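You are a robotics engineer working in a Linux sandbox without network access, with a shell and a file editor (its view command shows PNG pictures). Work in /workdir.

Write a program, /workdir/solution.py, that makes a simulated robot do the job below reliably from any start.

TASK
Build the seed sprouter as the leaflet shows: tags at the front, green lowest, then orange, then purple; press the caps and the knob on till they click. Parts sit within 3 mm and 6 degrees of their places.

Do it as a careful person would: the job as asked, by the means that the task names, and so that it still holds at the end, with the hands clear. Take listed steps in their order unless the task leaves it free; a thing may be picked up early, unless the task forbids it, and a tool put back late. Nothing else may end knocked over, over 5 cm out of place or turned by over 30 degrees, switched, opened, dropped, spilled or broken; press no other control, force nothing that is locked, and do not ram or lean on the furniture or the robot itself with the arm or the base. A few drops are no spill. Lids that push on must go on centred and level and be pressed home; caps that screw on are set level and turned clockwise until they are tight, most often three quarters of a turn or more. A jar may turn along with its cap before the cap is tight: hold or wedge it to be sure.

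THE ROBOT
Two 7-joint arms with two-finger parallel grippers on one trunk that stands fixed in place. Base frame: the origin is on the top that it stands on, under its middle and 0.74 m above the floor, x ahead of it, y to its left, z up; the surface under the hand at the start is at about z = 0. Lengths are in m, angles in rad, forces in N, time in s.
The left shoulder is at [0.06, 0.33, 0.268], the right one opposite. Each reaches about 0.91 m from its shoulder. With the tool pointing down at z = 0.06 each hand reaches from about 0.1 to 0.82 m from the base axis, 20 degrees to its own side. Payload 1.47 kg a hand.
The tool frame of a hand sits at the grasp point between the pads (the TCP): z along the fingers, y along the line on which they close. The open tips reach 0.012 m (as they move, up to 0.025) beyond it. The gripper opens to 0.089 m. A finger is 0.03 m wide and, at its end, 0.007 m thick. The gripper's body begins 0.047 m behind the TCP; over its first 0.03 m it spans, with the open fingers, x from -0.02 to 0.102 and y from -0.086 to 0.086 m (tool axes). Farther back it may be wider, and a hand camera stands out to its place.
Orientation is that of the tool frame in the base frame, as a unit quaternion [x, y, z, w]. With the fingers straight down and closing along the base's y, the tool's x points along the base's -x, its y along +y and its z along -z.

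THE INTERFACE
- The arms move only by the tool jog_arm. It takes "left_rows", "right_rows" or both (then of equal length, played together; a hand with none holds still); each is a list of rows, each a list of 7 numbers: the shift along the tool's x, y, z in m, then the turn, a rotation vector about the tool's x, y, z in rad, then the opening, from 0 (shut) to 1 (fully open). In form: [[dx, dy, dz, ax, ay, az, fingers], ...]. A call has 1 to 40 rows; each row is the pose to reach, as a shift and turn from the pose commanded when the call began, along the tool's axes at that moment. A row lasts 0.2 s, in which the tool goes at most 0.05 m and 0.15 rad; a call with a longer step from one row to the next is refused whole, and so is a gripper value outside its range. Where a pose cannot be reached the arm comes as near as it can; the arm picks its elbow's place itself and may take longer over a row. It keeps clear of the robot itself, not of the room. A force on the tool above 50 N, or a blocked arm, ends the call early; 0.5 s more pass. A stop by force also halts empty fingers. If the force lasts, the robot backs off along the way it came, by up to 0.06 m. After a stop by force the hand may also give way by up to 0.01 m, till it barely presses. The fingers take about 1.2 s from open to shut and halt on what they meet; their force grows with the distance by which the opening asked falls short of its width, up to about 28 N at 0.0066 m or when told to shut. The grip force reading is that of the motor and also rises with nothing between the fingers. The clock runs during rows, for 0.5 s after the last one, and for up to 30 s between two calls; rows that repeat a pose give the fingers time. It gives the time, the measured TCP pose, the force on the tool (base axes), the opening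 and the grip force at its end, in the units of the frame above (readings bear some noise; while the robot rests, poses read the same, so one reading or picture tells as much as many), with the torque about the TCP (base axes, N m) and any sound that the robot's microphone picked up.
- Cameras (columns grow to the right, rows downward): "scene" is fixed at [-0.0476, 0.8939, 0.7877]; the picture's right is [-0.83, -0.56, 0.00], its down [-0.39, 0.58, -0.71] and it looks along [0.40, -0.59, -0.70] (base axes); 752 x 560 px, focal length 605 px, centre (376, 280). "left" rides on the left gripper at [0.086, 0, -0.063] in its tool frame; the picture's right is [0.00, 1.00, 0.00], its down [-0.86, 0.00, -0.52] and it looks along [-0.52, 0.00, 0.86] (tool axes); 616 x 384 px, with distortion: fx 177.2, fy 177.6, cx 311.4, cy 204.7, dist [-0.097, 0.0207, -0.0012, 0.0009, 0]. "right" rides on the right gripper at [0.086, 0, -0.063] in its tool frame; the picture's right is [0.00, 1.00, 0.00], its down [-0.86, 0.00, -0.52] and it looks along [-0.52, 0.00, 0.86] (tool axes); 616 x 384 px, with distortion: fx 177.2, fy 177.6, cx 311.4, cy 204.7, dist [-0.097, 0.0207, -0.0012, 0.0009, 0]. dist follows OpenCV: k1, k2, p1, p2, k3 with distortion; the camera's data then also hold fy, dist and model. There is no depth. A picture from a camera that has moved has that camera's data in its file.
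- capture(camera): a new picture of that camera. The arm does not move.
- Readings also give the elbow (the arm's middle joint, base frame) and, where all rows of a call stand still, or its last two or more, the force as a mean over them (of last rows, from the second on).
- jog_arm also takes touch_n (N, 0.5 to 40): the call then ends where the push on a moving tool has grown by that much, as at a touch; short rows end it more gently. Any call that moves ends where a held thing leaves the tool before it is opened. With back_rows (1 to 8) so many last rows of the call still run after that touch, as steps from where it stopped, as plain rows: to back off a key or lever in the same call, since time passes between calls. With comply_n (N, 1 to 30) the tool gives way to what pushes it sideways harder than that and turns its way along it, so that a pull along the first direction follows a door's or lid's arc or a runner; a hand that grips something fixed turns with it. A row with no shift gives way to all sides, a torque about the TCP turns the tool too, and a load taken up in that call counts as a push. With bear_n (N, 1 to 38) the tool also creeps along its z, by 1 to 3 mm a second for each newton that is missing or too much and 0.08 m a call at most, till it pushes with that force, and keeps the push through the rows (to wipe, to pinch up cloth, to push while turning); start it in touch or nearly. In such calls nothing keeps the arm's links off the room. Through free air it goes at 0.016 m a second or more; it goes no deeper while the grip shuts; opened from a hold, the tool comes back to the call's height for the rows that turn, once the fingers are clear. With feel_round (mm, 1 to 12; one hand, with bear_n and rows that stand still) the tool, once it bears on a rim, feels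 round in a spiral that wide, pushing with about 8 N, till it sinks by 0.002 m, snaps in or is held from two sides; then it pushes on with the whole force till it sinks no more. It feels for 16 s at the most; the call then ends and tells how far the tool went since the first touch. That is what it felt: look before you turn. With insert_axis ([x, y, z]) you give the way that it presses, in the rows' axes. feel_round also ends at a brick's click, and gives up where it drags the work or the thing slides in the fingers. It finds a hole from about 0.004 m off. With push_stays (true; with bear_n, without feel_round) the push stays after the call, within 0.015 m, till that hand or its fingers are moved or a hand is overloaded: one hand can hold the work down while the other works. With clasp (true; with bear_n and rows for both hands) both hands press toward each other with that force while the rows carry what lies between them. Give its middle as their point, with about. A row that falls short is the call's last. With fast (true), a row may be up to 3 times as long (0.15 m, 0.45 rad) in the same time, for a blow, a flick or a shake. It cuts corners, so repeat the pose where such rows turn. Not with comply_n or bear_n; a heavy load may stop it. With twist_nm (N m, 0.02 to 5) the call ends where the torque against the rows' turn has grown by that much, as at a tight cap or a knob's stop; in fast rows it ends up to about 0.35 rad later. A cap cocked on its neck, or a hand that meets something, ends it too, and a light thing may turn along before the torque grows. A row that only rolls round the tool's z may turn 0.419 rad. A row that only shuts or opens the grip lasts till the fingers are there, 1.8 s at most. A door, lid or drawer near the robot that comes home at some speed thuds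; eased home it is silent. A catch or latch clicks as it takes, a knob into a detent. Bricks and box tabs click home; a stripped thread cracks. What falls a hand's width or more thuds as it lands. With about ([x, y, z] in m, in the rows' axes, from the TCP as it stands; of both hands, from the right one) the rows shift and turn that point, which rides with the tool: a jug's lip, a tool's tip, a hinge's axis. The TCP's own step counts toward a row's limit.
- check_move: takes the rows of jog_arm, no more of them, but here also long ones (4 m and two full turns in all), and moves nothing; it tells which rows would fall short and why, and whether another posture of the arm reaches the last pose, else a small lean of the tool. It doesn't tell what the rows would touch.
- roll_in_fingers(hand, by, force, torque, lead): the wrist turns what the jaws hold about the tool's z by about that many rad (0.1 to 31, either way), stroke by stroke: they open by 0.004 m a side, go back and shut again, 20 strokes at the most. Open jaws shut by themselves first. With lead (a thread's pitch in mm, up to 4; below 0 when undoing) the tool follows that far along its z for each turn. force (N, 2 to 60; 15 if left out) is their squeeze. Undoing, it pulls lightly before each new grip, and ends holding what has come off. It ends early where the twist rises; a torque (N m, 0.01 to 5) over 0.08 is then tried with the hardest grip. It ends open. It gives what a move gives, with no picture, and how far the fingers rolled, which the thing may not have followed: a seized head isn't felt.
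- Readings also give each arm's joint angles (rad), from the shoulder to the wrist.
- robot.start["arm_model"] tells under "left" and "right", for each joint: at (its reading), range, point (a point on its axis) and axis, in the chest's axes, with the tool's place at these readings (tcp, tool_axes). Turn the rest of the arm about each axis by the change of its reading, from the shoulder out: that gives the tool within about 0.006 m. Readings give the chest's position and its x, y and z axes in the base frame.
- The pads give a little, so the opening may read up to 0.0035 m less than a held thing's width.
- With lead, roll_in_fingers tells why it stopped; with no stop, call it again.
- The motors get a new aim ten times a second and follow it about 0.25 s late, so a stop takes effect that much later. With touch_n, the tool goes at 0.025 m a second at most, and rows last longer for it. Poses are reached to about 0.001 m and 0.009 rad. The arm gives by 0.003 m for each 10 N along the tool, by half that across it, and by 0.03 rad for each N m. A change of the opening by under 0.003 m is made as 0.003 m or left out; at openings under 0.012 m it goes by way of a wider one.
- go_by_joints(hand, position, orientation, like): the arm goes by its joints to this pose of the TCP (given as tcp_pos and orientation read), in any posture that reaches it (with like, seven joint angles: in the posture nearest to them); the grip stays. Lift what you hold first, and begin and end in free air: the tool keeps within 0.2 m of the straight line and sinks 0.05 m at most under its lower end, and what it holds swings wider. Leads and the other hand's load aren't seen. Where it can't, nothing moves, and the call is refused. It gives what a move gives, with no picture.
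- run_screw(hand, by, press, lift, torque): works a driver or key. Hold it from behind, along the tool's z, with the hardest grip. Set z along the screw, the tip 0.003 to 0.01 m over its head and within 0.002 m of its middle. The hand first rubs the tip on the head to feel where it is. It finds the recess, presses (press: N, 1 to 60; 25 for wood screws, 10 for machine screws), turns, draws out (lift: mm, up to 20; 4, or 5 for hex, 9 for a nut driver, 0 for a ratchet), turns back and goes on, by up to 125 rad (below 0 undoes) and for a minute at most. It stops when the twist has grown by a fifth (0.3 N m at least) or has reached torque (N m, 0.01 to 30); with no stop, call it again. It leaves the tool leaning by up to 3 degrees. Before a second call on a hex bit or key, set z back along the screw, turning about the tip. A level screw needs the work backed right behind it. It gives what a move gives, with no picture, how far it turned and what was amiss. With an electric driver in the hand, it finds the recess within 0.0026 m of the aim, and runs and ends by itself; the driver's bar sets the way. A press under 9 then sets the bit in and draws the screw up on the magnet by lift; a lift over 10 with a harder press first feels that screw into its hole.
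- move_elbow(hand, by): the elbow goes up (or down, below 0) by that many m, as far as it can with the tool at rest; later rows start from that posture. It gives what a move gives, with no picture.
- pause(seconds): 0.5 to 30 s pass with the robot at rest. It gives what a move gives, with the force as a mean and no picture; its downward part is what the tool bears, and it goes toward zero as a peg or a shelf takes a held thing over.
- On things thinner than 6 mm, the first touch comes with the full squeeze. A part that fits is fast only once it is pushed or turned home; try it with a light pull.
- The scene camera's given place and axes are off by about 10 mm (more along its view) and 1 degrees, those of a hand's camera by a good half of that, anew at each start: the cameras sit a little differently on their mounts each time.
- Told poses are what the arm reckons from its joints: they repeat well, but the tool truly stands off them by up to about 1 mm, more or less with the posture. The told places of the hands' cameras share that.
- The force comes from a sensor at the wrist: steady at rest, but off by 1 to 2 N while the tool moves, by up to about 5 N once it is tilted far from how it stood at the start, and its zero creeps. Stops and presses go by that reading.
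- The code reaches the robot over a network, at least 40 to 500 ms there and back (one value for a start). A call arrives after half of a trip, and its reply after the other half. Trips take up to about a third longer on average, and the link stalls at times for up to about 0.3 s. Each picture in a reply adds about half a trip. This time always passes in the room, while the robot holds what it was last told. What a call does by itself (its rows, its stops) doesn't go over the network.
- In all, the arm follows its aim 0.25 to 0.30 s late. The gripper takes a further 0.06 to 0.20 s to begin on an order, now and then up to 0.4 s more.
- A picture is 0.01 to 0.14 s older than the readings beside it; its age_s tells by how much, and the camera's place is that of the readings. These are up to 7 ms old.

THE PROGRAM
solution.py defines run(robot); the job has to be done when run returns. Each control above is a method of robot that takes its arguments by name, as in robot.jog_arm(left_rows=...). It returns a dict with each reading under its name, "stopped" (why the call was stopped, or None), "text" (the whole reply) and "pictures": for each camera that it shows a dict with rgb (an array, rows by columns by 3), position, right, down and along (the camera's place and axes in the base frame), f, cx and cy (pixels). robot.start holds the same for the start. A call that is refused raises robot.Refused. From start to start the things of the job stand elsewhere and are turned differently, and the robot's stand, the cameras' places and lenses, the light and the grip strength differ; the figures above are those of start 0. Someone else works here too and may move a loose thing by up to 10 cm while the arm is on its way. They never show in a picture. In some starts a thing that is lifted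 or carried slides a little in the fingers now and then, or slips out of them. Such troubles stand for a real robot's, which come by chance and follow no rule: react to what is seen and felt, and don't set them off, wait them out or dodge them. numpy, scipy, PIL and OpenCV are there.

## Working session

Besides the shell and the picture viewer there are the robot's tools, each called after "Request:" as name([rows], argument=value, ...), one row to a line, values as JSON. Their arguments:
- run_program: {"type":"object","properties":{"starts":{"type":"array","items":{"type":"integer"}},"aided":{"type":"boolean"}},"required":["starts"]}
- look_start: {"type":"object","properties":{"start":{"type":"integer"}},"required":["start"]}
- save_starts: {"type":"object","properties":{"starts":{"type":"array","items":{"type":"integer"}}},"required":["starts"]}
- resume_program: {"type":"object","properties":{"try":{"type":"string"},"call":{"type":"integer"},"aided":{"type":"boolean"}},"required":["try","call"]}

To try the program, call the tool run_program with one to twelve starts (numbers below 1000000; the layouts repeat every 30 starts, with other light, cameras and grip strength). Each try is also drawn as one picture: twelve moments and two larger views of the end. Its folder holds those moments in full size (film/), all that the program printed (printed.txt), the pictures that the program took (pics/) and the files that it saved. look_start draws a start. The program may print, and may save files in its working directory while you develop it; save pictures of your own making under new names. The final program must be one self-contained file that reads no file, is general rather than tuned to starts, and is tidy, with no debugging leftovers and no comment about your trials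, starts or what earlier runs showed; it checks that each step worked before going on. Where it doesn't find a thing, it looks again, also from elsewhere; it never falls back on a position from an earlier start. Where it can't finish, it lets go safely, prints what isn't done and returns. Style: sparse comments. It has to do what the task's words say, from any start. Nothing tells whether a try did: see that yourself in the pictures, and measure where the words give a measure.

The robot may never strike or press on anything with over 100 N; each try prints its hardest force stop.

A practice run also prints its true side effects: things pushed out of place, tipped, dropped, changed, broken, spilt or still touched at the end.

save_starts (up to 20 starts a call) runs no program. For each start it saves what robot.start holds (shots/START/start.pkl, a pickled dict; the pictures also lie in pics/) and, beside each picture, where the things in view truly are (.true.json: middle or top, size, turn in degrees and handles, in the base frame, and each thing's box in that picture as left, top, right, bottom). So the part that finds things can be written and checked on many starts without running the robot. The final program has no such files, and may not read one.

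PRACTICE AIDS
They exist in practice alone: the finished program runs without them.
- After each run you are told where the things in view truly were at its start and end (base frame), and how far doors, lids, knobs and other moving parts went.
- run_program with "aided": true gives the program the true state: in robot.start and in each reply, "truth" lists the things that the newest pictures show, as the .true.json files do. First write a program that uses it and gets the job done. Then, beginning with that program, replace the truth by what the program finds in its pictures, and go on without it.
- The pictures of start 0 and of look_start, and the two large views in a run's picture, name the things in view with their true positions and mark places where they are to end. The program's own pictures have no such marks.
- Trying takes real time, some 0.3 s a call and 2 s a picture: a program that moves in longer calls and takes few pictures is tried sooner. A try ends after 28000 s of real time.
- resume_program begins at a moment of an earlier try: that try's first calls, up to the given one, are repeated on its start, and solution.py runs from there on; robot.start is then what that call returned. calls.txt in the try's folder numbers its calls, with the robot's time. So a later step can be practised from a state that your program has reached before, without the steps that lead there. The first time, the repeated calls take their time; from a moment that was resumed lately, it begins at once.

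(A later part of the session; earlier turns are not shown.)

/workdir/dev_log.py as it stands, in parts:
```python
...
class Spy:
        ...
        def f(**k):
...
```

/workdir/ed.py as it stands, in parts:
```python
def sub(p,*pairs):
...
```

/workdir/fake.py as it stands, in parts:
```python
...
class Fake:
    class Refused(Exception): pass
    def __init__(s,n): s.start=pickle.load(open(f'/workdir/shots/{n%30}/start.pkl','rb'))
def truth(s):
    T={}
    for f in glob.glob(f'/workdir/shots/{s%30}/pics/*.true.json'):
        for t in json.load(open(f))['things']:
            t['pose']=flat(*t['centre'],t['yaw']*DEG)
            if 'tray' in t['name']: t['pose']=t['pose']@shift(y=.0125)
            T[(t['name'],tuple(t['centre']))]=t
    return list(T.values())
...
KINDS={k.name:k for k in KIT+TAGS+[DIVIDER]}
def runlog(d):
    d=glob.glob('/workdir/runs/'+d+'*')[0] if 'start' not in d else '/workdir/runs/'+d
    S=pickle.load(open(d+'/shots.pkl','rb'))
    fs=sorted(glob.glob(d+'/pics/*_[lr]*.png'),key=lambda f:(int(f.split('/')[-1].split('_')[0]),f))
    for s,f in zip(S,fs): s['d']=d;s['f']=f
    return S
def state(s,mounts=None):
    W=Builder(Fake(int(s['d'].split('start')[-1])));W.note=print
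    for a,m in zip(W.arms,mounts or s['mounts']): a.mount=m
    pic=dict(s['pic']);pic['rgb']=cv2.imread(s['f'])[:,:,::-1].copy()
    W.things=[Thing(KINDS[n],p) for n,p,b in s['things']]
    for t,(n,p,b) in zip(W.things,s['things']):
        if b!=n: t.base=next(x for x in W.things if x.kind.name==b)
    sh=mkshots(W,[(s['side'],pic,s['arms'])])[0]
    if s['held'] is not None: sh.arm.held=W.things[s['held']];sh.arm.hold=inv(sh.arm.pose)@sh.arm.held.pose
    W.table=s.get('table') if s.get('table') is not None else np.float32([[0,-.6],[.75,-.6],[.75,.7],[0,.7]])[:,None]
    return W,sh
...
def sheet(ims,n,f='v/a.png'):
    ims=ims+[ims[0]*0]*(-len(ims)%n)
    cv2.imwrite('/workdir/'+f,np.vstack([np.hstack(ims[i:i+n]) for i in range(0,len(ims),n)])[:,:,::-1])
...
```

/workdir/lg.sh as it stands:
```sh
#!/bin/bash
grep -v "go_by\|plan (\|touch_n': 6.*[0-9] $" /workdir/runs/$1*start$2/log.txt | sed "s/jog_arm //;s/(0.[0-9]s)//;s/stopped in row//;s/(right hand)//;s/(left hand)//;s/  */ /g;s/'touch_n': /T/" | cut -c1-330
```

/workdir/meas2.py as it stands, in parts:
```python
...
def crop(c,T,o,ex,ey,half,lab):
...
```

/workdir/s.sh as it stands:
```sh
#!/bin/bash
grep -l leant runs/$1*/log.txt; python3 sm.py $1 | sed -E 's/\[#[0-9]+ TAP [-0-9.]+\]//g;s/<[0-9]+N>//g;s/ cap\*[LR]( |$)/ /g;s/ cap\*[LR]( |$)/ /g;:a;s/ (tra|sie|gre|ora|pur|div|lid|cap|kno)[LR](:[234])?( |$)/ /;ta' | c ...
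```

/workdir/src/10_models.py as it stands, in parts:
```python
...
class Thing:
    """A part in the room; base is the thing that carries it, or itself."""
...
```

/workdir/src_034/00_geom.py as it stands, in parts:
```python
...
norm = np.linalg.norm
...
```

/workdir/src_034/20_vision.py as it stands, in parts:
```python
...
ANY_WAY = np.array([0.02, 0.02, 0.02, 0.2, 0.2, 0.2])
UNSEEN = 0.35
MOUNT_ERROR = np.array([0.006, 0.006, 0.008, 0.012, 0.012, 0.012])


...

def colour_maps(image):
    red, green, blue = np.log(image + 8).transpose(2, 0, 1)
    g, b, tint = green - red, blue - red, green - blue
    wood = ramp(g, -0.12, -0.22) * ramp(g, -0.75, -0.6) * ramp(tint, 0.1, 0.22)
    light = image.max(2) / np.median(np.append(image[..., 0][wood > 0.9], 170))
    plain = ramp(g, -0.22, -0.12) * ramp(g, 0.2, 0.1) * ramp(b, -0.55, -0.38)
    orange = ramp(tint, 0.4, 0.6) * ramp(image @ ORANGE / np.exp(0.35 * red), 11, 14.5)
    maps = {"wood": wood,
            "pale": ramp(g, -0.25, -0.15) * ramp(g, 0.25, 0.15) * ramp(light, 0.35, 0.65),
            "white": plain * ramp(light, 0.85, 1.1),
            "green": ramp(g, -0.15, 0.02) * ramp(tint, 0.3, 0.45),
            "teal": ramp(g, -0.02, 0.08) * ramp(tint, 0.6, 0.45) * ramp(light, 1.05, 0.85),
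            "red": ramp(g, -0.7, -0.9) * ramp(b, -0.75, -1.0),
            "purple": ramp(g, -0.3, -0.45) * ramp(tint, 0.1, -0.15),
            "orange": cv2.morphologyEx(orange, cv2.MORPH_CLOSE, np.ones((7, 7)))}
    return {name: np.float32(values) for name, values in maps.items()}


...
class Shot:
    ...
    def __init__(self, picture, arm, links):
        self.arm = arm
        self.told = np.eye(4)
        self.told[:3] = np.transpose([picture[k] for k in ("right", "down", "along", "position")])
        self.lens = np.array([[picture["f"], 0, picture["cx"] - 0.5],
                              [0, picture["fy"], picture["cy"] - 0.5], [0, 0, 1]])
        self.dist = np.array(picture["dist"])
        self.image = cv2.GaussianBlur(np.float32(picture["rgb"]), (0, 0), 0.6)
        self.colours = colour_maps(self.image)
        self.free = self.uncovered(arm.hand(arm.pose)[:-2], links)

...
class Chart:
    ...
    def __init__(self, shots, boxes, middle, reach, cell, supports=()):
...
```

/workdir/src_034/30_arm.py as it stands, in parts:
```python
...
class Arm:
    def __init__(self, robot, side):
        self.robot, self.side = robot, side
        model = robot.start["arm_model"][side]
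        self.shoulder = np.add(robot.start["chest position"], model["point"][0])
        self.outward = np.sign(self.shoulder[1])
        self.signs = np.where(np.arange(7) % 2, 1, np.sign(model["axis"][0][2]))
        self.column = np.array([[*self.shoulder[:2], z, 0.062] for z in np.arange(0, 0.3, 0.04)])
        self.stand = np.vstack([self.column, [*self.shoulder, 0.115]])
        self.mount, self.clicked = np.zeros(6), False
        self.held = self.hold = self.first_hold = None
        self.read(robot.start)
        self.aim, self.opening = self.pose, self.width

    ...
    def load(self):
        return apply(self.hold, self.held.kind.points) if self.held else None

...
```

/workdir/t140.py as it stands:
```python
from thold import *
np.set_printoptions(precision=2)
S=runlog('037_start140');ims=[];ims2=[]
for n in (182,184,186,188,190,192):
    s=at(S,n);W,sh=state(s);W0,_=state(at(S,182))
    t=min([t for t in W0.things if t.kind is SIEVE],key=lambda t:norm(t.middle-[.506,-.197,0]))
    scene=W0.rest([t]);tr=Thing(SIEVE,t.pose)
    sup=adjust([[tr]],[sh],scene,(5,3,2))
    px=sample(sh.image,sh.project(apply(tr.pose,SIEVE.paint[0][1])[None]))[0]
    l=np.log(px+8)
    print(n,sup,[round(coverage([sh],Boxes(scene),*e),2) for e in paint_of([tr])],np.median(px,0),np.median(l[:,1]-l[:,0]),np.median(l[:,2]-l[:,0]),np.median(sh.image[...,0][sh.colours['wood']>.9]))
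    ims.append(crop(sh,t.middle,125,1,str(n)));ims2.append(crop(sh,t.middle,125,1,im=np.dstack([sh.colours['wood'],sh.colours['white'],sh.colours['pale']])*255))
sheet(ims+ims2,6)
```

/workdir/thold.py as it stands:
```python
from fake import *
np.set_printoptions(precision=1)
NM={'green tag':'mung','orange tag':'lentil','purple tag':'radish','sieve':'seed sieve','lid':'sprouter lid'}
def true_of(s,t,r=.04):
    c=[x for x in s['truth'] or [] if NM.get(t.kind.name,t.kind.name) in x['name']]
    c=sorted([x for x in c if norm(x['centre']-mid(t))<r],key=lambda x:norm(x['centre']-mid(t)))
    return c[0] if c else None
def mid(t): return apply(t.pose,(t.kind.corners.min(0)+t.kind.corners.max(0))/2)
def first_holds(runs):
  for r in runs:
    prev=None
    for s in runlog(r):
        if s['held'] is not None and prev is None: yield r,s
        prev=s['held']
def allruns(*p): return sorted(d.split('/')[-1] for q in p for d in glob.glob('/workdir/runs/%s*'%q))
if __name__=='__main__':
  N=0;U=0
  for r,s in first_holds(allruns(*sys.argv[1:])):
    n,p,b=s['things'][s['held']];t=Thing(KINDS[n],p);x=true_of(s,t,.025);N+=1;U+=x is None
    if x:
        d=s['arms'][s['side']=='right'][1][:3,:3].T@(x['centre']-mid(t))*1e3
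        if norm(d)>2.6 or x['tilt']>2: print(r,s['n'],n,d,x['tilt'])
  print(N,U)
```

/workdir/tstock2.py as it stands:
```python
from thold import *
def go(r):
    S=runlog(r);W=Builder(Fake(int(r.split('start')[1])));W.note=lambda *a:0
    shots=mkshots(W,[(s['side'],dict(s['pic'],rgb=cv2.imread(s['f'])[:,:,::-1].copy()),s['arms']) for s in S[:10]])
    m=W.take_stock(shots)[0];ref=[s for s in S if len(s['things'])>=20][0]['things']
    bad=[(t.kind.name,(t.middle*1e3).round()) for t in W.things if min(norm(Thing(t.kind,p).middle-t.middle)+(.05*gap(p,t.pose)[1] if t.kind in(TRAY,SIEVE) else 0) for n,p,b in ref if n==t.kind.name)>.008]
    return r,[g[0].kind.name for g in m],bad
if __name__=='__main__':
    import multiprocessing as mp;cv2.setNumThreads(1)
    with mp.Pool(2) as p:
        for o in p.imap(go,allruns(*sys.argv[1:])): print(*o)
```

```bash
cd /workdir && rm -rf src_037 && cp -r src src_037 && cat ed.py && python3 - <<'E'
from ed import sub
sub('src/20_vision.py','''def colour_maps(image):''','''def white_balance(rgb):
    """Gains that take out a camera's colour cast, judged by the wood in its picture."""
    logs = np.log(np.float32(rgb) + 8).reshape(-1, 3)
    red, green, blue = logs.T
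    wood = logs[(red > 4.3) & (abs(red - green - 0.5) < 0.38) & (green - blue > 0.25)]
    cast = np.median(np.vstack([wood - wood[:, :1], WOOD]), 0) - WOOD
    return np.exp(0.85 * (cast.max() - cast))


def colour_maps(image):''',
'''UNSEEN = 0.35
''','''UNSEEN = 0.35
WOOD = np.array([0, -0.39, -0.87])
''',
'''        self.image = cv2.GaussianBlur(np.float32(picture["rgb"]), (0, 0), 0.6)
''','''        balanced = np.minimum(picture["rgb"] * arm.gains, 255)
        self.image = cv2.GaussianBlur(np.float32(balanced), (0, 0), 0.6)
''')
sub('src/30_arm.py','''        self.mount, self.clicked = np.zeros(6), False
''','''        self.gains = white_balance(robot.start["pictures"][side]["rgb"])
        self.mount, self.clicked = np.zeros(6), False
''')
sub('fake.py','''    def __init__(s,n): s.start=pickle.load(open(f'/workdir/shots/{n%30}/start.pkl','rb'))
''','''    def __init__(s,n,d=None):
        s.start=pickle.load(open(f'/workdir/shots/{n%30}/start.pkl','rb'))
        if d:
            for side in ('left','right'): s.start['pictures'][side]['rgb']=cv2.imread(d+'/pics/000_%s.png'%side)[:,:,::-1].copy()
''',"Fake(int(s['d'].split('start')[-1]))","Fake(int(s['d'].split('start')[-1]),s['d'])")
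sub('tstock2.py',"Fake(int(r.split('start')[1]))","Fake(int(r.split('start')[1]),S[0]['d'])")
E
ls runs/037_start140/pics | head -5; cat dev_resume.py; ls -d runs/03[2-7]*/pics | wc -l
python3 - <<'E'
from thold import *
np.set_printoptions(precision=2)
for r in allruns('032','033','034','035','037'):
    out=[]
    for side in ('left','right'):
        fs=sorted(glob.glob('/workdir/runs/%s/pics/*_%s.png'%(r,side)),key=lambda f:int(f.split('/')[-1].split('_')[0]))[:8]
        if not fs: continue
        G=np.array([white_balance(cv2.imread(f)[:,:,::-1]) for f in fs])
        out+=[G[0],np.median(G,0)-G[0]]
    print(r,*out)
E
```

```text
def sub(p,*pairs):
    p='/workdir/'+p;s=open(p).read()
    for a,b in zip(pairs[::2],pairs[1::2]):
        if isinstance(a,tuple):
            i=s.index(a[0]);j=s.index(a[1],i) if a[1] else len(s);s=s[:i]+b+s[j:]
        else:
            assert s.count(a)==1,(p,a,s.count(a));s=s.replace(a,b)
    open(p,'w').write(s)
000_left.json
000_left.png
000_right.json
000_right.png
000_scene.json

import glob
RES=eval(open('/workdir/resume.txt').read())
def restore(robot):
    d=glob.glob('/workdir/runs/'+RES['run']+'*')[0];S=pickle.load(open(d+'/shots.pkl','rb'))
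    s=[x for x in S if x['n']>=RES['shot']][0]
    st=pickle.load(open('/workdir/shots/%d/start.pkl'%(int(d.split('start')[-1])%30),'rb'))
    st.update({k:v for k,v in robot.start.items()});robot.start=st
    STATE['n']=RES['call']
    W=Builder(robot);K={k.name:k for k in KIT+TAGS+[DIVIDER]}
    for a,m in zip(W.arms,s['mounts']): a.mount=m
    W.things=[Thing(K[n],p) for n,p,b in s['things']]
    for t,(n,p,b) in zip(W.things,s['things']):
        if n=='cap': t.pose=y_down(CAP,p)
        if b!=n: t.base=next(x for x in W.things if x.kind.name==b)
    arm=W.arms[s['side']=='right'];W.table=s['table']
    if s['held'] is not None: arm.held=W.things[s['held']];arm.hold=arm.first_hold=inv(s['arms'][s['side']=='right'][1])@arm.held.pose;arm.opening=0
    return W,arm
def _run(robot):
    W,arm=restore(robot)
    todo=list(steps())[len(W.group(W.basin))-1:][:RES.get('steps',99)]
    if 'code' in RES: exec(open(RES['code']).read(),{**globals(),**locals()});return
    if arm.held:
        kind,seat=todo.pop(0)
        goal=min(alike(kind,W.basin.pose@seat),key=lambda T:gap(T,arm.held.pose)[1])
        W.insert(arm,inv(W.basin.pose)@goal)
    for kind,seat in todo: W.fetch(kind,seat)
51
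032_start39 [1.11 1.02 1.  ] [-0. -0.  0.] [1.08 1.03 1.  ] [-0. -0.  0.]
032_start40 [1.1  1.04 1.  ] [-0.  0.  0.] [1.14 1.07 1.  ] [-0.01 -0.    0.  ]
032_start41 [1.03 1.02 1.  ] [-0. -0.  0.] [1.   1.01 1.  ] [0.   0.01 0.01]
032_start42 [1.   1.03 1.04] [0.   0.   0.01] [1.   1.05 1.05] [0.   0.01 0.02]
032_start43 [1.   1.01 1.03] [0.   0.01 0.02] [1.   1.06 1.09] [ 0. -0. -0.]
032_start44 [1.   1.   1.06] [0.   0.02 0.03] [1.   1.01 1.06] [ 0. -0. -0.]
032_start45 [1.   1.05 1.1 ] [ 0. -0. -0.] [1.   1.06 1.12] [ 0. -0. -0.]
032_start46 [1.05 1.01 1.  ] [0. 0. 0.] [1.08 1.02 1.  ] [-0.01 -0.    0.  ]
032_start47 [1. 1. 1.] [-0.    0.01  0.  ] [1.02 1.01 1.  ] [0.02 0.   0.  ]
032_start48 [1.   1.03 1.09] [ 0.   -0.01 -0.03] [1.   1.02 1.08] [ 0.   -0.   -0.01]
032_start81 [1.05 1.01 1.  ] [-0. -0.  0.] [1.01 1.   1.  ] [0. 0. 0.]
032_start89 [1.01 1.02 1.  ] [-0.  0.  0.] [1.03 1.02 1.  ] [-0.01  0.    0.  ]
033_start110 [1.   1.05 1.1 ] [0.   0.01 0.01] [1.   1.03 1.05] [0. 0. 0.]
033_start111 [1.06 1.   1.  ] [0. 0. 0.] [1.13 1.04 1.  ] [-0.03 -0.01  0.  ]
033_start112 [1.   1.   1.01] [ 0.  0. -0.] [1.07 1.02 1.  ] [-0.01 -0.    0.  ]
033_start113 [1.02 1.   1.01] [-0.01  0.    0.  ] [1.01 1.   1.01] [-0.  0.  0.]
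033_start114 [1.14 1.08 1.  ] [-0.02 -0.01  0.  ] [1.08 1.05 1.  ] [-0.01 -0.    0.  ]
033_start115 [1.   1.01 1.02] [0.   0.01 0.02] [1.   1.   1.02] [0. 0. 0.]
033_start116 [1.16 1.08 1.  ] [-0.01 -0.    0.  ] [1.   1.05 1.03] [0.   0.01 0.02]
033_start117 [1.06 1.03 1.  ] [-0.01 -0.    0.  ] [1.03 1.   1.  ] [-0.01  0.    0.  ]
033_start118 [1.09 1.05 1.  ] [-0.01 -0.    0.  ] [1.1  1.04 1.  ] [-0.02 -0.    0.  ]
033_start119 [1.03 1.   1.01] [-0.    0.   -0.01] [1. 1. 1.] [0.01 0.   0.  ]
033_start120 [1.01 1.03 1.  ] [-0. -0.  0.] [1.1  1.06 1.  ] [-0.   -0.01  0.  ]
033_start121 [1.04 1.03 1.  ] [-0.01 -0.    0.  ] [1.09 1.05 1.  ] [-0. -0.  0.]
034_start122 [1.03 1.01 1.  ] [-0. -0.  0.] [1.06 1.02 1.  ] [-0.01 -0.01  0.  ]
034_start123 [1.02 1.02 1.  ] [-0.01 -0.    0.  ] [1.04 1.02 1.  ] [-0.01 -0.01  0.  ]
034_start124 [1.   1.01 1.  ] [-0.    0.    0.01] [1.05 1.02 1.  ] [-0. -0.  0.]
034_start125 [1.22 1.14 1.  ] [-0.03 -0.01  0.  ] [1.15 1.11 1.  ] [-0.01 -0.    0.  ]
034_start126 [1.   1.02 1.05] [0.   0.01 0.01] [1.   1.01 1.05] [0.   0.01 0.01]
034_start127 [1.01 1.   1.  ] [-0.01  0.    0.  ] [1.   1.04 1.05] [ 0. -0. -0.]
034_start128 [1.04 1.01 1.  ] [-0.02 -0.01  0.  ] [1.   1.   1.01] [0.   0.   0.01]
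034_start129 [1.1  1.07 1.  ] [0.01 0.   0.  ] [1.12 1.07 1.  ] [-0.02 -0.01  0.  ]
034_start130 [1.   1.05 1.08] [ 0.   -0.01 -0.01] [1.   1.03 1.04] [ 0. -0. -0.]
034_start131 [1.   1.04 1.09] [ 0. -0. -0.] [1.   1.07 1.14] [ 0. -0. -0.]
034_start132 [1.   1.   1.02] [-0.  0.  0.] [1.   1.03 1.06] [0.   0.01 0.02]
034_start133 [1.08 1.04 1.  ] [-0.01 -0.    0.  ] [1.04 1.02 1.  ] [-0. -0.  0.]
035_start123 [1.02 1.02 1.  ] [-0.01 -0.    0.  ] [1.04 1.02 1.  ] [-0.01 -0.01  0.  ]
035_start133 [1.08 1.04 1.  ] [-0. -0.  0.] [1.04 1.02 1.  ] [-0. -0.  0.]
037_start134 [1.   1.02 1.03] [ 0.   -0.01 -0.01] [1.02 1.02 1.  ] [-0.02 -0.    0.  ]
037_start135 [1.05 1.03 1.  ] [-0. -0.  0.] [1.   1.02 1.04] [ 0.   -0.01 -0.01]
037_start136 [1.   1.05 1.1 ] [ 0.   -0.01 -0.01] [1.   1.02 1.05] [0.   0.01 0.01]
037_start137 [1.   1.03 1.09] [0.   0.   0.01] [1.   1.01 1.05] [ 0.   -0.   -0.01]
037_start138 [1.   1.05 1.12] [ 0.   -0.01 -0.  ] [1.   1.07 1.13] [ 0. -0. -0.]
037_start139 [1.17 1.05 1.  ] [-0.03 -0.01  0.  ] [1.06 1.03 1.  ] [0.02 0.01 0.  ]
037_start140 [1. 1. 1.] [-0.  0.  0.] [1.   1.16 1.27] [0.   0.   0.01]
037_start141 [1.   1.06 1.09] [ 0.   -0.01 -0.02] [1.   1.02 1.02] [0.   0.01 0.01]
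037_start142 [1.11 1.04 1.  ] [-0.02 -0.    0.  ] [1.09 1.04 1.  ] [-0.02 -0.01  0.  ]
037_start143 [1.03 1.   1.02] [-0.01  0.    0.  ] [1.01 1.   1.02] [-0.  0. -0.]
037_start144 [1.06 1.06 1.  ] [0. 0. 0.] [1.06 1.05 1.  ] [0. 0. 0.]
037_start145 [1.06 1.01 1.  ] [-0.  0.  0.] [1.07 1.01 1.  ] [-0.02 -0.01  0.  ]
```

```bash
cd /workdir && python3 t140.py && time python3 tstock2.py 034 037
```

```text
182 [np.float64(0.9857142857142858)] [np.float64(0.87), np.float64(1.0)] [207.58 192.2  172.51] -0.0757432 -0.17934251 159.23923
184 [np.float64(0.975609756097561)] [np.float64(0.96), np.float64(0.99)] [200.68 187.69 171.01] -0.066322565 -0.15208244 141.89156
186 [np.float64(0.96875)] [np.float64(1.0), np.float64(1.0)] [246.38 233.7  218.17] -0.04994607 -0.110080004 149.96826
188 [np.float64(0.9615384615384616)] [np.float64(0.91), np.float64(1.0)] [215.17 202.3  186.71] -0.05777192 -0.13297582 130.04123
190 [np.float64(0.9743589743589743)] [np.float64(1.0), np.float64(0.99)] [223.23 210.89 195.61] -0.057430983 -0.13042021 137.61879
192 [np.float64(0.9466666666666667)] [np.float64(0.96), np.float64(0.97)] [184.3  169.16 149.72] -0.08576131 -0.20254517 122.60451multiprocessing.pool.RemoteTraceback: 
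"""
Traceback (most recent call last):
  File "/workdir/tstock2.py", line 3, in go
    S=runlog(r);W=Builder(Fake(int(r.split('start')[1]),S[0]['d']));W.note=lambda *a:0
  File "/workdir/fake.py", line 36, in runlog
    S=pickle.load(open(d+'/shots.pkl','rb'))
                  ~~~~^^^^^^^^^^^^^^^^^^^^^
FileNotFoundError: [Errno 2] No such file or directory: '/workdir/runs/034_start122/shots.pkl'
"""

The above exception was the direct cause of the following exception:

Traceback (most recent call last):
  File "/workdir/tstock2.py", line 11, in <module>
    for o in p.imap(go,allruns(*sys.argv[1:])): print(*o)
             ~~~~~~^^^^^^^^^^^^^^^^^^^^^^^^^^^
FileNotFoundError: [Errno 2] No such file or directory: '/workdir/runs/034_start122/shots.pkl'

real	0m0.502s
user	0m0.632s
sys	0m0.054s
```

```bash
cd /workdir && ls runs/03[2-7]*/shots.pkl | wc -l; time python3 tstock2.py 032 035 037
```

```text
27
032_start39 [] []
032_start40 [] []
032_start41 [] []
032_start42 [] []
032_start43 [] []
032_start44 [] []
032_start45 [] []
032_start46 [] []
032_start47 [] []
032_start48 [] []
032_start81 [] []
032_start89 [] []
035_start123 [] []
035_start133 [] []
037_start134 [] []
037_start135 [] []
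037_start136 [] []
037_start137 [] []
037_start138 [] []
037_start139 [] []
037_start140 [] [('knob', array([ 397., -158.,   12.]))]
037_start141 [] []
037_start142 [] []
037_start143 [] []
037_start144 [] []
037_start145 [] [('cap', array([207., 129.,   7.]))]
real	5m11.133s
user	9m47.097s
sys	0m17.151s
```

```bash
cd /workdir && ./s.sh 037 | cut -c1-220 | head -80; cat t141.py; cat rg.sh
```

```text
037_start134 labelTrue kno*R^x[found z7 t90 e1 t90] cap*R sieL(1.7) divR[#481 divider left the fingers]^x[found z17 t0 e0 t0] t1246
037_start135 labelTrue cap*L capR:6 traR^x[found z21 t0 e0 t0][moved #365 70 0.01] traR{#376 0.39 -0 -0 -4} t1084
037_start136 labelTrue cap*L capR[#387 cap is not where it was] capR^x[found z10 t1 e2 t0][moved #403 53 0.01] t1278
037_start137 labelTrue kno*R cap*L lidR:2(2.2) t1112
037_start138 labelTrue cap*L knoL(1.7) t1178
037_start139 labelTrue cap*L cap*L[#111 cap is not where it was] cap*L^x[found z7 t90 e1 t90][moved #128 59 0.58] cap*L[#133 cap is not where it was]^x[found z7 t90 e1 t88] cap*L[#147 REFUSED go_by_joints it found no way
037_start140 labelTrue ^ cap*R sieR^xx^x^^^xx^^^^xxx^^^^[#281 STOPPED the sieve is nowhere to be seen] t796
037_start141 labelTrue cap*R^x[found z7 t90 e1 t90]^x[found z7 t90 e1 t90][#127 TROUBLE no way to take the cap]^x[found z7 t90 e1 t90]^x[found z7 t90 e1 t90][#147 TROUBLE no way to take the cap]^x[found z7 t90 e1 t90]^x[
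037_start142 labelTrue cap*R[#87 cap is not where it was] cap*R^x[found z7 t90 e107 t0][moved #107 109 2.27] cap*L traL:6 capL:5 t1197
037_start143 labelTrue kno*R cap*R traL:20(9.8){#152 0.57 -0 4 8}{#167 0.57 0 4 8}[#196 tray does not go in] divL:14 divL:9 knoR:2(1.6) t1358
037_start144 labelTrue cap*R traL{#152 0.81 0 5 1}{#154 0.76 0 5 -1} sieR:20(15.4){#176 0.36 6 12 -26}{#191 0.32 2 13 2}[#220 sieve does not go in] traL{#326 0.39 0 -1 -1} sieL[#344 sieve left the fingers]^x[found z14 t0
037_start145 labelTrue cap*L^x[found z7 t90 e139 t90] cap*L traL[#367 tray is not where it was] traL^x[found z21 t0 e1 t0][moved #387 51 0.01] traL{#401 0.49 -1 0 -3} t1237
from thold import *
S=runlog('037_start141');ims=[]
for s in S:
    if 100<s['n']<135:
        W,sh=state(s);ims.append(crop(sh,np.array([.149,.308,.007]),50,2,str(s['n'])))
sheet(ims,7)
S=runlog('037_start140');W,_=state(at(S,48))
for t in W.things:
    if t.kind in ROUND: print(t.kind.name,t.middle,len(W.takes(t,t.pose)))
#!/bin/bash
echo "== $2"; ./lg.sh $1 $2 | awk -F'[# ]' -v a=$3 -v b=$4 '$2>=a && $2<=b' | grep -v "${5:-TOUCH}" | sed -E 's/^#[0-9]+ t[0-9]+ short ([-0-9.]+) (\[[^]]*\]).*/S\1\2/;s/^#[0-9]+ t[0-9]+ press (.*)/SP\1/;s/ t[0-9]+ / /;s/\.0([],])/\1/g' | cut -c1-190 | awk '/^S/{printf "%s ",$0;next}{print}'
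```

```bash
cd /workdir && python3 - <<'E'
from thold import *
for r,k in (('037_start140','knob'),('037_start145','cap')):
    S=runlog(r);ref=[s for s in S if len(s['things'])>=20][0]
    print(r,ref['n'],[(Thing(KINDS[n],p).middle*1e3).round() for n,p,b in ref['things'] if n==k])
    print([(t['name'],np.array(t['centre'])*1e3) for t in truth(int(r[-3:])) if k in t['name']])
    print([(t['name'],np.array(t['centre'])*1e3) for t in truth(int(r[-3:])) if norm(np.array(t['centre'][:2])-([.397,-.158] if k=='knob' else [.207,.129]))<.1])
E
./rg.sh 037 140 0 50; ./rg.sh 037 145 0 90
```

```text
037_start140 26 [array([ 63., 382.,  12.])]
[]
[('siphon cap', array([ 331., -155.,    8.]))]
037_start145 25 [array([304., 122.,   7.]), array([346., 193.,   7.]), array([346., 194.,   7.])]
[('siphon cap', array([345., 194.,   8.])), ('siphon cap', array([304., 122.,   8.]))]
[('siphon cap', array([304., 122.,   8.]))]
== 140
#23 take_stock [] [array([ 4.06, -6.35, -10.53, -3.24, -2.58, -2.9 ]), array([ 4.07, 2.35, -4.12, 1.8 , -0.04, -2.71])] (22.0s)
#41 face basin True 18 
#41 study_basin [array([ 3.57, -5.49, -10.27, -1.19, -1.7 , -2.18]), array([ 4.28, 2.01, -4.65, 0.73, -0.02, -2.94])] (2.5s)
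#41 TROUBLE no way to take the knob
#41 TROUBLE no way to take the knob
#41 TROUBLE no way to take the knob
#41 TROUBLE no way to take the knob
#41 TROUBLE no way to take the knob
#41 TROUBLE no way to take the knob
#41 TROUBLE no way to take the knob
#41 TROUBLE no way to take the knob
#46 rate cap 0 [284.09 -33.58 7.3 ] 
#46 rate cap 0 [294.09 -33.58 7.3 ] 
#46 rate cap 0 [274.09 -33.58 7.3 ] 
#46 rate cap 0 [284.09 -23.58 7.3 ] 
#46 rate cap 0 [284.09 -43.58 7.3 ] 
#48 rate cap 0 [284.09 -33.58 7.3 ] 
#48 rate cap 0 [294.09 -33.58 7.3 ] 
#48 rate cap 0 [274.09 -33.58 7.3 ] 
#48 rate cap 0 [284.09 -23.58 7.3 ] 
#48 rate cap 0 [284.09 -43.58 7.3 ] 
#48 FELL [289.24 -44.42 7.3 ]
== 145
#23 take_stock [] [array([ 1.18, 0.79, 6.74, -6.96, 14.01, -1.49]), array([ 1.48, 1.2 , 6.82, -0.18, 1.29, 14.68])] (18.8s)
#41 face basin True 18 
#41 study_basin [array([ 1.64, 1.98, 6.38, -5.23, 12.73, -1.13]), array([ 2. , 1.32, 5.44, -1.06, 1.98, 13.23])] (2.5s)
#44 rate cap 0.445 [303.04 122.72 7.3 ] 
#44 rate cap 0 [312.24 126.31 7.3 ] 
#44 rate cap 0 [292.18 116.14 7.3 ] 
#44 rate cap 0.446 [303.03 122.67 7.3 ] 
#44 rate cap 0.257 [305.84 109.98 7.3 ] 
#44 mouth 1.003 True 0.136
#44 plan cap left 1.999 False [ 0.2 -0.07 0. ]
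#46 rate cap 0.76 [303.6 122.46 7.3 ] 
#46 seen 0.844 0.022
#49 refine cap 0.9 [0.58 0. 0. ]
#58 down -1.167
#62 rate cap 0 [345.55 193.17 7.3 ] 
#62 rate cap 0 [355.55 193.17 7.3 ] 
#62 rate cap 0 [335.55 193.17 7.3 ] 
#62 rate cap 0 [345.55 203.17 7.3 ] 
#62 rate cap 0 [345.55 183.17 7.3 ] 
#64 rate cap 0 [345.55 193.17 7.3 ] 
#64 rate cap 0 [346.82 194.44 7.3 ] 
#64 rate cap 0 [343.89 193.82 7.3 ] 
#64 rate cap 0 [345.55 203.17 7.3 ] 
#64 rate cap 0 [345.55 183.17 7.3 ] 
#64 FELL [357.34 190.94 7.3 ]
#66 overlook 0.346 0.193 
#66 looks (0.5, [208, 130, 12]) (0.39, [205, 130, 7]) (0.09, [208, 112, 7])
#76 looks (0.65, [207, 128, 7]) (0.12, [205, 128, 12])
#76 EXAMINE 4 0.764
#76 find_part [206. 130. 7.] tilt 90 err [-139. -64. -1.] true tilt 90 (3.9s)
#80 rate cap 0.561 [206.71 128.11 7.3 ] 
#80 rate cap 0.561 [206.66 128.05 7.3 ] 
#80 rate cap 0.56 [206.62 128.11 7.3 ] 
#80 rate cap 0.557 [206.75 128.25 7.3 ] 
#80 rate cap 0.561 [206.73 128.07 7.3 ] 
#80 mouth 0.159 True 0.196
#80 plan cap right 0.804 False [ 0.59 -0.26 0.01]
#83 rate cap 0.505 [206.63 129.77 7.3 ] 
#83 rate cap 0 [217.65 125.04 7.3 ] 
#83 rate cap 0 [197.43 128.51 7.3 ] 
#83 rate cap 0 [213.06 140.54 7.3 ] 
#83 rate cap 0.364 [204.56 125.42 7.3 ] 
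#83 seen 1.781 0.008
#85 refine cap 0.414 [-1.06 -0. 0. ]
```

```bash
cd /workdir && python3 - <<'E'
from thold import *
S=runlog('037_start140')
for s in S[:12]:
    print(s['n'],s['side'],[np.array(t['centre'])*1e3 for t in s['truth'] or [] if 'knob' in t['name']])
ims=[]
for s in S[:10]:
    W,sh=state(s);ims.append(crop(sh,np.array([.397,-.158,.012]),50,2,str(s['n'])))
for s in S[:10]:
    W,sh=state(s);ims.append(crop(sh,np.array([.063,.382,.012]),50,2,str(s['n'])))
sheet(ims,5)
E
```

```text
0 left []
0 right []
4 left []
7 left []
9 left []
12 left []
15 right []
17 right []
19 right []
23 right []
26 left []
28 left []
```

View /workdir/v/a.png

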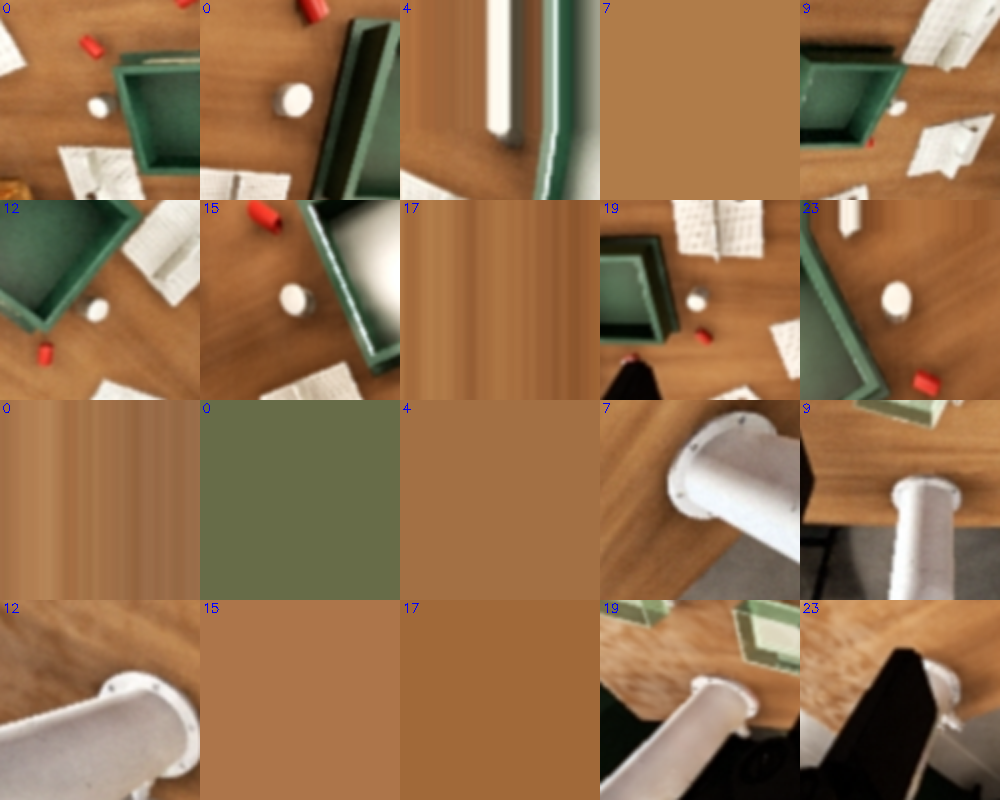

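```bash
cd /workdir && ls runs/*start20/ runs/*start110/ runs/*start140 | head -40; python3 - <<'E'
import pickle
L=pickle.load(open('layouts.pkl','rb'))
print(type(L)); 
x=L[20]; print(x if not isinstance(x,list) else [ (t if not isinstance(t,tuple) else (t[0],t[1][:3,3].round(3))) for t in x])
E
```

```text
runs/022_start20/:
calls.txt
film.png
log.txt
printed.txt
shots.pkl
solution.py

runs/033_start110/:
calls.txt
film
film.png
pics
printed.txt
solution.py

runs/037_start140:
calls.txt
film
film.png
log.txt
pics
printed.txt
shots.pkl
solution.py
<class 'dict'>
([('leaflet', array([[ 2.20194294e-02,  9.99757543e-01, -2.57222943e-09,
         5.88067816e-01],
       [-9.99757543e-01,  2.20194294e-02,  7.90548320e-12,
        -3.03388021e-02],
       [ 6.45425908e-11,  2.57143170e-09,  1.00000000e+00,
         1.17648327e-08],
       [ 0.00000000e+00,  0.00000000e+00,  0.00000000e+00,
         1.00000000e+00]]), 'leaflet'), ('basin', array([[-1.20320320e-03,  9.99999276e-01, -2.99178663e-10,
         4.10898624e-01],
       [-9.99999276e-01, -1.20320320e-03, -5.16993284e-10,
        -5.02286332e-02],
       [-5.17352883e-10,  2.98556398e-10,  1.00000000e+00,
         2.05408041e-08],
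       [ 0.00000000e+00,  0.00000000e+00,  0.00000000e+00,
         1.00000000e+00]]), 'basin'), ('lid', array([[ 9.99076252e-01, -4.29725794e-02, -1.17677948e-10,
         5.11561159e-01],
       [ 4.29725794e-02,  9.99076252e-01, -2.43107628e-10,
         2.70096928e-01],
       [ 1.28016205e-10,  2.37826133e-10,  1.00000000e+00,
         1.00622755e-08],
       [ 0.00000000e+00,  0.00000000e+00,  0.00000000e+00,
         1.00000000e+00]]), 'lid'), ('sieve', array([[ 2.56508805e-01,  9.66541894e-01, -2.76982912e-10,
         3.12577743e-01],
       [-9.66541894e-01,  2.56508805e-01,  1.45099730e-10,
        -3.11351922e-01],
       [ 2.11293524e-10,  2.30496230e-10,  1.00000000e+00,
        -8.14171846e-09],
       [ 0.00000000e+00,  0.00000000e+00,  0.00000000e+00,
         1.00000000e+00]]), 'sieve'), ('sieve', array([[-4.99347866e-02,  9.98752480e-01, -4.61836171e-11,
         5.07065579e-01],
       [-9.98752480e-01, -4.99347866e-02, -1.70461623e-10,
        -1.97776181e-01],
       [-1.72555138e-10,  3.76140374e-11,  1.00000000e+00,
        -2.52810119e-09],
       [ 0.00000000e+00,  0.00000000e+00,  0.00000000e+00,
         1.00000000e+00]]), 'sieve'), ('sieve', array([[ 4.94408787e-01,  8.69229516e-01, -4.13922112e-10,
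         1.62879132e-01],
       [-8.69229516e-01,  4.94408787e-01,  2.78160212e-10,
        -1.86374876e-01],
       [ 4.46431796e-10,  2.22268464e-10,  1.00000000e+00,
        -1.81442850e-08],
       [ 0.00000000e+00,  0.00000000e+00,  0.00000000e+00,
         1.00000000e+00]]), 'sieve'), ('tray', array([[-3.15926848e-01,  9.48783551e-01, -6.14515802e-12,
         2.48492421e-01],
       [-9.48783551e-01, -3.15926848e-01, -5.96980719e-10,
         1.12149314e-01],
       [-5.68346907e-10, -1.82771812e-10,  1.00000000e+00,
         1.53761717e-08],
       [ 0.00000000e+00,  0.00000000e+00,  0.00000000e+00,
         1.00000000e+00]]), 'tray'), ('tray', array([[ 9.37323475e-01,  3.48460475e-01, -2.51250109e-10,
         3.52241344e-01],
       [-3.48460475e-01,  9.37323475e-01,  3.44038188e-10,
         3.49081449e-01],
       [ 3.55386336e-10, -2.34924338e-10,  1.00000000e+00,
         1.37552810e-08],
       [ 0.00000000e+00,  0.00000000e+00,  0.00000000e+00,
         1.00000000e+00]]), 'tray'), ('tray', array([[ 2.06279802e-02,  9.99787221e-01, -5.13827525e-11,
         5.02140820e-01],
       [-9.99787221e-01,  2.06279802e-02, -2.71797054e-10,
         1.20981713e-01],
       [-2.70679298e-10,  5.69784436e-11,  1.00000000e+00,
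         1.29957238e-08],
       [ 0.00000000e+00,  0.00000000e+00,  0.00000000e+00,
         1.00000000e+00]]), 'tray'), ('rack', array([[ 3.79271912e-02,  9.99280505e-01,  6.23371520e-11,
         5.61166449e-01],
       [-9.99280505e-01,  3.79271912e-02, -1.22174332e-10,
        -4.37016714e-01],
       [-1.24450702e-10, -5.76585714e-11,  1.00000000e+00,
         3.29780103e-09],
       [ 0.00000000e+00,  0.00000000e+00,  0.00000000e+00,
         1.00000000e+00]]), 'rack'), ('divider', array([[ 3.79271912e-02,  9.99280505e-01,  6.23371520e-11,
         6.01137669e-01],
       [-9.99280505e-01,  3.79271912e-02, -1.22174332e-10,
        -4.35499626e-01],
       [-1.24450702e-10, -5.76585714e-11,  1.00000000e+00,
         6.00000330e-03],
       [ 0.00000000e+00,  0.00000000e+00,  0.00000000e+00,
         1.00000000e+00]]), 'rack'), ('divider', array([[ 3.79271912e-02,  9.99280505e-01,  6.23371520e-11,
         5.21195229e-01],
       [-9.99280505e-01,  3.79271912e-02, -1.22174332e-10,
        -4.38533801e-01],
       [-1.24450702e-10, -5.76585714e-11,  1.00000000e+00,
         6.00000330e-03],
       [ 0.00000000e+00,  0.00000000e+00,  0.00000000e+00,
         1.00000000e+00]]), 'rack'), ('divider', array([[ 3.79271912e-02,  9.99280505e-01,  6.23371520e-11,
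         5.61166449e-01],
       [-9.99280505e-01,  3.79271912e-02, -1.22174332e-10,
        -4.37016714e-01],
       [-1.24450702e-10, -5.76585714e-11,  1.00000000e+00,
         6.00000330e-03],
       [ 0.00000000e+00,  0.00000000e+00,  0.00000000e+00,
         1.00000000e+00]]), 'rack'), ('green tag', array([[ 3.79271912e-02,  9.99280505e-01,  6.23371520e-11,
         5.97838004e-01],
       [-9.99280505e-01,  3.79271912e-02, -1.22174332e-10,
        -3.48562222e-01],
       [-1.24450702e-10, -5.76585714e-11,  1.00000000e+00,
         6.00000331e-03],
       [ 0.00000000e+00,  0.00000000e+00,  0.00000000e+00,
         1.00000000e+00]]), 'rack'), ('orange tag', array([[ 3.79271912e-02,  9.99280505e-01,  6.23371520e-11,
         5.17895563e-01],
       [-9.99280505e-01,  3.79271912e-02, -1.22174332e-10,
        -3.51596397e-01],
       [-1.24450702e-10, -5.76585714e-11,  1.00000000e+00,
         6.00000331e-03],
       [ 0.00000000e+00,  0.00000000e+00,  0.00000000e+00,
         1.00000000e+00]]), 'rack'), ('purple tag', array([[ 3.79271912e-02,  9.99280505e-01,  6.23371520e-11,
         5.57866784e-01],
       [-9.99280505e-01,  3.79271912e-02, -1.22174332e-10,
        -3.50079310e-01],
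       [-1.24450702e-10, -5.76585714e-11,  1.00000000e+00,
         6.00000331e-03],
       [ 0.00000000e+00,  0.00000000e+00,  0.00000000e+00,
         1.00000000e+00]]), 'rack'), ('knob', array([[ 9.99937777e-01,  1.11554060e-02,  7.39557822e-12,
         3.97279820e-01],
       [-1.11554060e-02,  9.99937777e-01,  2.79197117e-13,
        -1.59043784e-01],
       [-7.39200349e-12, -3.61680422e-13,  1.00000000e+00,
        -1.12005258e-09],
       [ 0.00000000e+00,  0.00000000e+00,  0.00000000e+00,
         1.00000000e+00]]), 'knob'), ('cap', array([[-6.09562910e-01,  9.21258583e-13, -7.92737698e-01,
         3.41115801e-01],
       [ 7.92737698e-01,  1.25621664e-12, -6.09562910e-01,
        -1.47607665e-01],
       [ 4.34285221e-13, -1.00000000e+00, -1.49605948e-12,
         7.29999954e-03],
       [ 0.00000000e+00,  0.00000000e+00,  0.00000000e+00,
         1.00000000e+00]]), 'cap'), ('cap', array([[ 8.89192178e-01, -3.95698390e-13, -4.57533900e-01,
         2.90135735e-01],
       [ 4.57533900e-01,  1.19218787e-12,  8.89192178e-01,
        -4.48063039e-02],
       [ 1.93614451e-13, -1.00000000e+00,  1.24112955e-12,
         7.30000016e-03],
       [ 0.00000000e+00,  0.00000000e+00,  0.00000000e+00,
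         1.00000000e+00]]), 'cap'), ('cap', array([[ 1.30922767e-01, -1.45885510e-12, -9.91392571e-01,
         1.63389834e-01],
       [ 9.91392571e-01,  2.81614129e-13,  1.30922767e-01,
        -2.38178063e-02],
       [ 8.81928089e-14, -1.00000000e+00,  1.48316781e-12,
         7.29999968e-03],
       [ 0.00000000e+00,  0.00000000e+00,  0.00000000e+00,
         1.00000000e+00]]), 'cap')], array([[[ 0.8 ,  0.58]],

       [[ 0.79,  0.59]],

       [[-0.04,  0.59]],

       [[-0.04,  0.08]],

       [[-0.03, -0.62]],

       [[ 0.1 , -0.68]],

       [[ 0.71, -0.69]],

       [[ 0.8 , -0.68]]], dtype=float32))
```

```bash
cd /workdir && ./s.sh 037 | grep -E "start141|start143|start144" ; ./rg.sh 037 141 88 150 "TOUCH\|looks" | awk '!/rate cap 0 /{print}' | head -50; grep -n "plan cap\|DRAG" runs/037_start141/log.txt
```

```text
037_start141 labelTrue cap*R^x[found z7 t90 e1 t90]^x[found z7 t90 e1 t90][#127 TROUBLE no way to take the cap]^x[found z7 t90 e1 t90]^x[found z7 t90 e1 t90][#147 TROUBLE no way to take the cap]^x[found z7 t90 e1 t90]^x[found z7 t90 e1 t90]^x[found z7 t90 e1 t90][#177 TROUBLE no way to take the cap][#180 TROUBLE no way to take the cap]^x[found z7 t90 e1 t90]^x[found z7 t90 e1 t90][#211 TROUBLE no way to take the cap]^x[found z7 t90 e1 t90]^x[found z7 t90 e1 t90]^x[found z7 t90 e1 t90][#239 TROUBLE no way to take the cap]^x[found z7 t90 e1 t90]^x[found z7 t90 e1 t90][#265 TROUBLE no way to take the cap]^x[found z7 t90 e1 t90]^x[found z7 t90 e1 t90][#295 TROUBLE no way to take the cap] traL:3{#307 0.48 -0 0 1} capR[#348 cap left the fingers]^x[found z11 t60 e217 t0] cap*R[#366 DRAGGED [-0.6 0.4 3.3] 0.144]^x[found z11 t70 e1 t105] capL^x[found z6 t92 e209 t90][moved #411 21 1.61] capL:6 oraR[#598 orange tag left the fingers]^x[found z21 t2 e2 t0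] ora*L oraL^x[found z13 t0 e1 t0]^x[found z13 t0 e1 t0][moved #663 1 3.12] oraL:4^x[found z13 t0 e1 t0]^x[found z13 t0 e1 t0] sieR^x[found z14 t0 e0 t0][moved #774 48 0.01] sieR^x[found z7 t90 e1 t90]^x[found z7 t90 e1 t90]^x[found z7 t90 e1 t90] purR<thud>[#930 purple tag left the fingers]^x[found z1 t90 e1 t90] pur*L pur*L knoL:2(1.5) t2687
037_start143 labelTrue kno*R cap*R traL:20(9.8){#152 0.57 -0 4 8}{#167 0.57 0 4 8}[#196 tray does not go in] divL:14 divL:9 knoR:2(1.6) t1358
037_start144 labelTrue cap*R traL{#152 0.81 0 5 1}{#154 0.76 0 5 -1} sieR:20(15.4){#176 0.36 6 12 -26}{#191 0.32 2 13 2}[#220 sieve does not go in] traL{#326 0.39 0 -1 -1} sieL[#344 sieve left the fingers]^x[found z14 t0 e1 t0] capL:6 sieL(1.6) lidL:5 t1310
== 141
#90 down 0.2
#92 plan cap right 1.226 False [ 0.35 -0.33 0. ]
#94 rate cap 0.81 [224.36 3.36 7.3 ] 
#94 seen 3.692 0.023
#96 refine cap 0.724 [-0.4 -0. 0. ]
#105 down -0.294
#111 FELL [148.69 295.68 7.3 ]
#113 overlook 0.148 0.308 
#115 rate cap 0.256 [147.58 311.85 12. ] 
#115 rate cap 0.81 [154.76 307. 16.27] 
#115 rate cap 0.738 [151.57 307.88 11.3 ] 
#115 rate cap 0.817 [155.76 307.48 17.93] 
#115 rate cap 0.577 [153.9 303.87 14.89] 
#115 rate cap 0.812 [155.82 307.23 18.02] 
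#115 rate cap 0.824 [148.01 308.17 5.46] 
#115 rate cap 0.82 [153.61 307.66 14.44] 
#115 rate cap 0.807 [156.12 307.27 18.68] 
#115 rate cap 0.809 [153.04 307.29 13.62] 
#115 rate cap 0.783 [142.38 308.04 -3.41] 
#115 rate cap 0.281 [153.84 306.87 21.32] 
#115 rate cap 0.824 [140.43 308.39 -6.48] 
#115 rate cap 0.823 [150.35 307.61 9.28] 
#115 rate cap 0.81 [149.38 307.7 7.76] 
#115 rate cap 0.823 [140.65 308.01 -5.96] 
#115 rate cap 0.395 [146.71 306.68 0.62] 
#115 rate cap 0.869 [149.13 308.13 7.3 ] 
#115 rate cap 0.842 [143.26 308.02 -2. ] 
#115 rate cap 0.843 [143.13 308.1 -2.28] 
#115 rate cap 0.855 [143.62 307.92 -1.42] 
#115 rate cap 0.854 [142.89 307.9 -2.51] 
#115 rate cap 0.852 [140.94 307.89 -5.85] 
#115 rate cap 0.839 [141.48 307.87 -4.79] 
#115 rate cap 0.853 [143.54 307.6 -1.56] 
#115 rate cap 0.856 [143.81 308.05 -1.21] 
#115 rate cap 0.856 [144.03 308.1 -0.78] 
#115 rate cap 0.827 [142.17 307.65 -3.69] 
#115 rate cap 0.856 [141.62 308.08 -4.58] 
#115 rate cap 0.854 [142.86 307.78 -2.8 ] 
#115 rate cap 0.857 [142.29 308.58 -3.57] 
#115 rate cap 0.825 [142.21 308.41 -3.91] 
#115 rate cap 0.846 [143.45 308.58 -1.77] 
#115 rate cap 0.855 [144.02 307.63 -0.79] 
#115 rate cap 0.85 [140.96 308.06 -5.48] 
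#115 rate cap 0.819 [146.96 307.44 3.69] 
#115 rate cap 0.77 [144.65 308.33 0.08] 
#115 rate cap 0.856 [143.68 307.77 -1.33] 
#115 rate cap 0.815 [143.7 308.22 -1.23] 
#115 rate cap 0.792 [146.6 308.16 3.22] 
#115 rate cap 0.847 [141.58 308.06 -4.62] 
12:#46 t129 plan cap left 0.608 False [0.31 0.03 0.01]
20:#60 t177 plan cap right 0.876 False [ 0.33 -0.23  0.  ]
34:#77 t226 plan cap right 1.034 False [0.21 0.   0.01]
42:#92 t270 plan cap right 1.226 False [ 0.35 -0.33  0.  ]
961:#338 t892 plan cap right 0.298 True [0.39 0.12 0.04]
980:#360 t933 plan cap right 0.001 False [ 0.38 -0.12  0.  ]
984:#366 t958 DRAGGED [-0.6  0.4  3.3] 0.144
992:#377 t978 plan cap right 1.97 False [0.2  0.07 0.  ]
1000:#391 t1011 plan cap left 0.087 True [0.39 0.12 0.04]
1031:#414 t1074 plan cap left 1.67 False [0.24 0.03 0.01]
1043:#429 t1117 plan cap right 1.15 False [0.2  0.07 0.  ]
1051:#445 t1167 plan cap left 0.087 True [0.39 0.12 0.04]
1130:#553 t1428 plan cap right 0.264 True [0.39 0.12 0.08]
1389:#836 t2150 plan cap left 6.09 False [ 0.26 -0.02  0.01]
1403:#852 t2193 plan cap right 0.783 False [ 0.28 -0.03  0.  ]
1411:#868 t2248 plan cap left 0.039 True [0.39 0.12 0.11]
```

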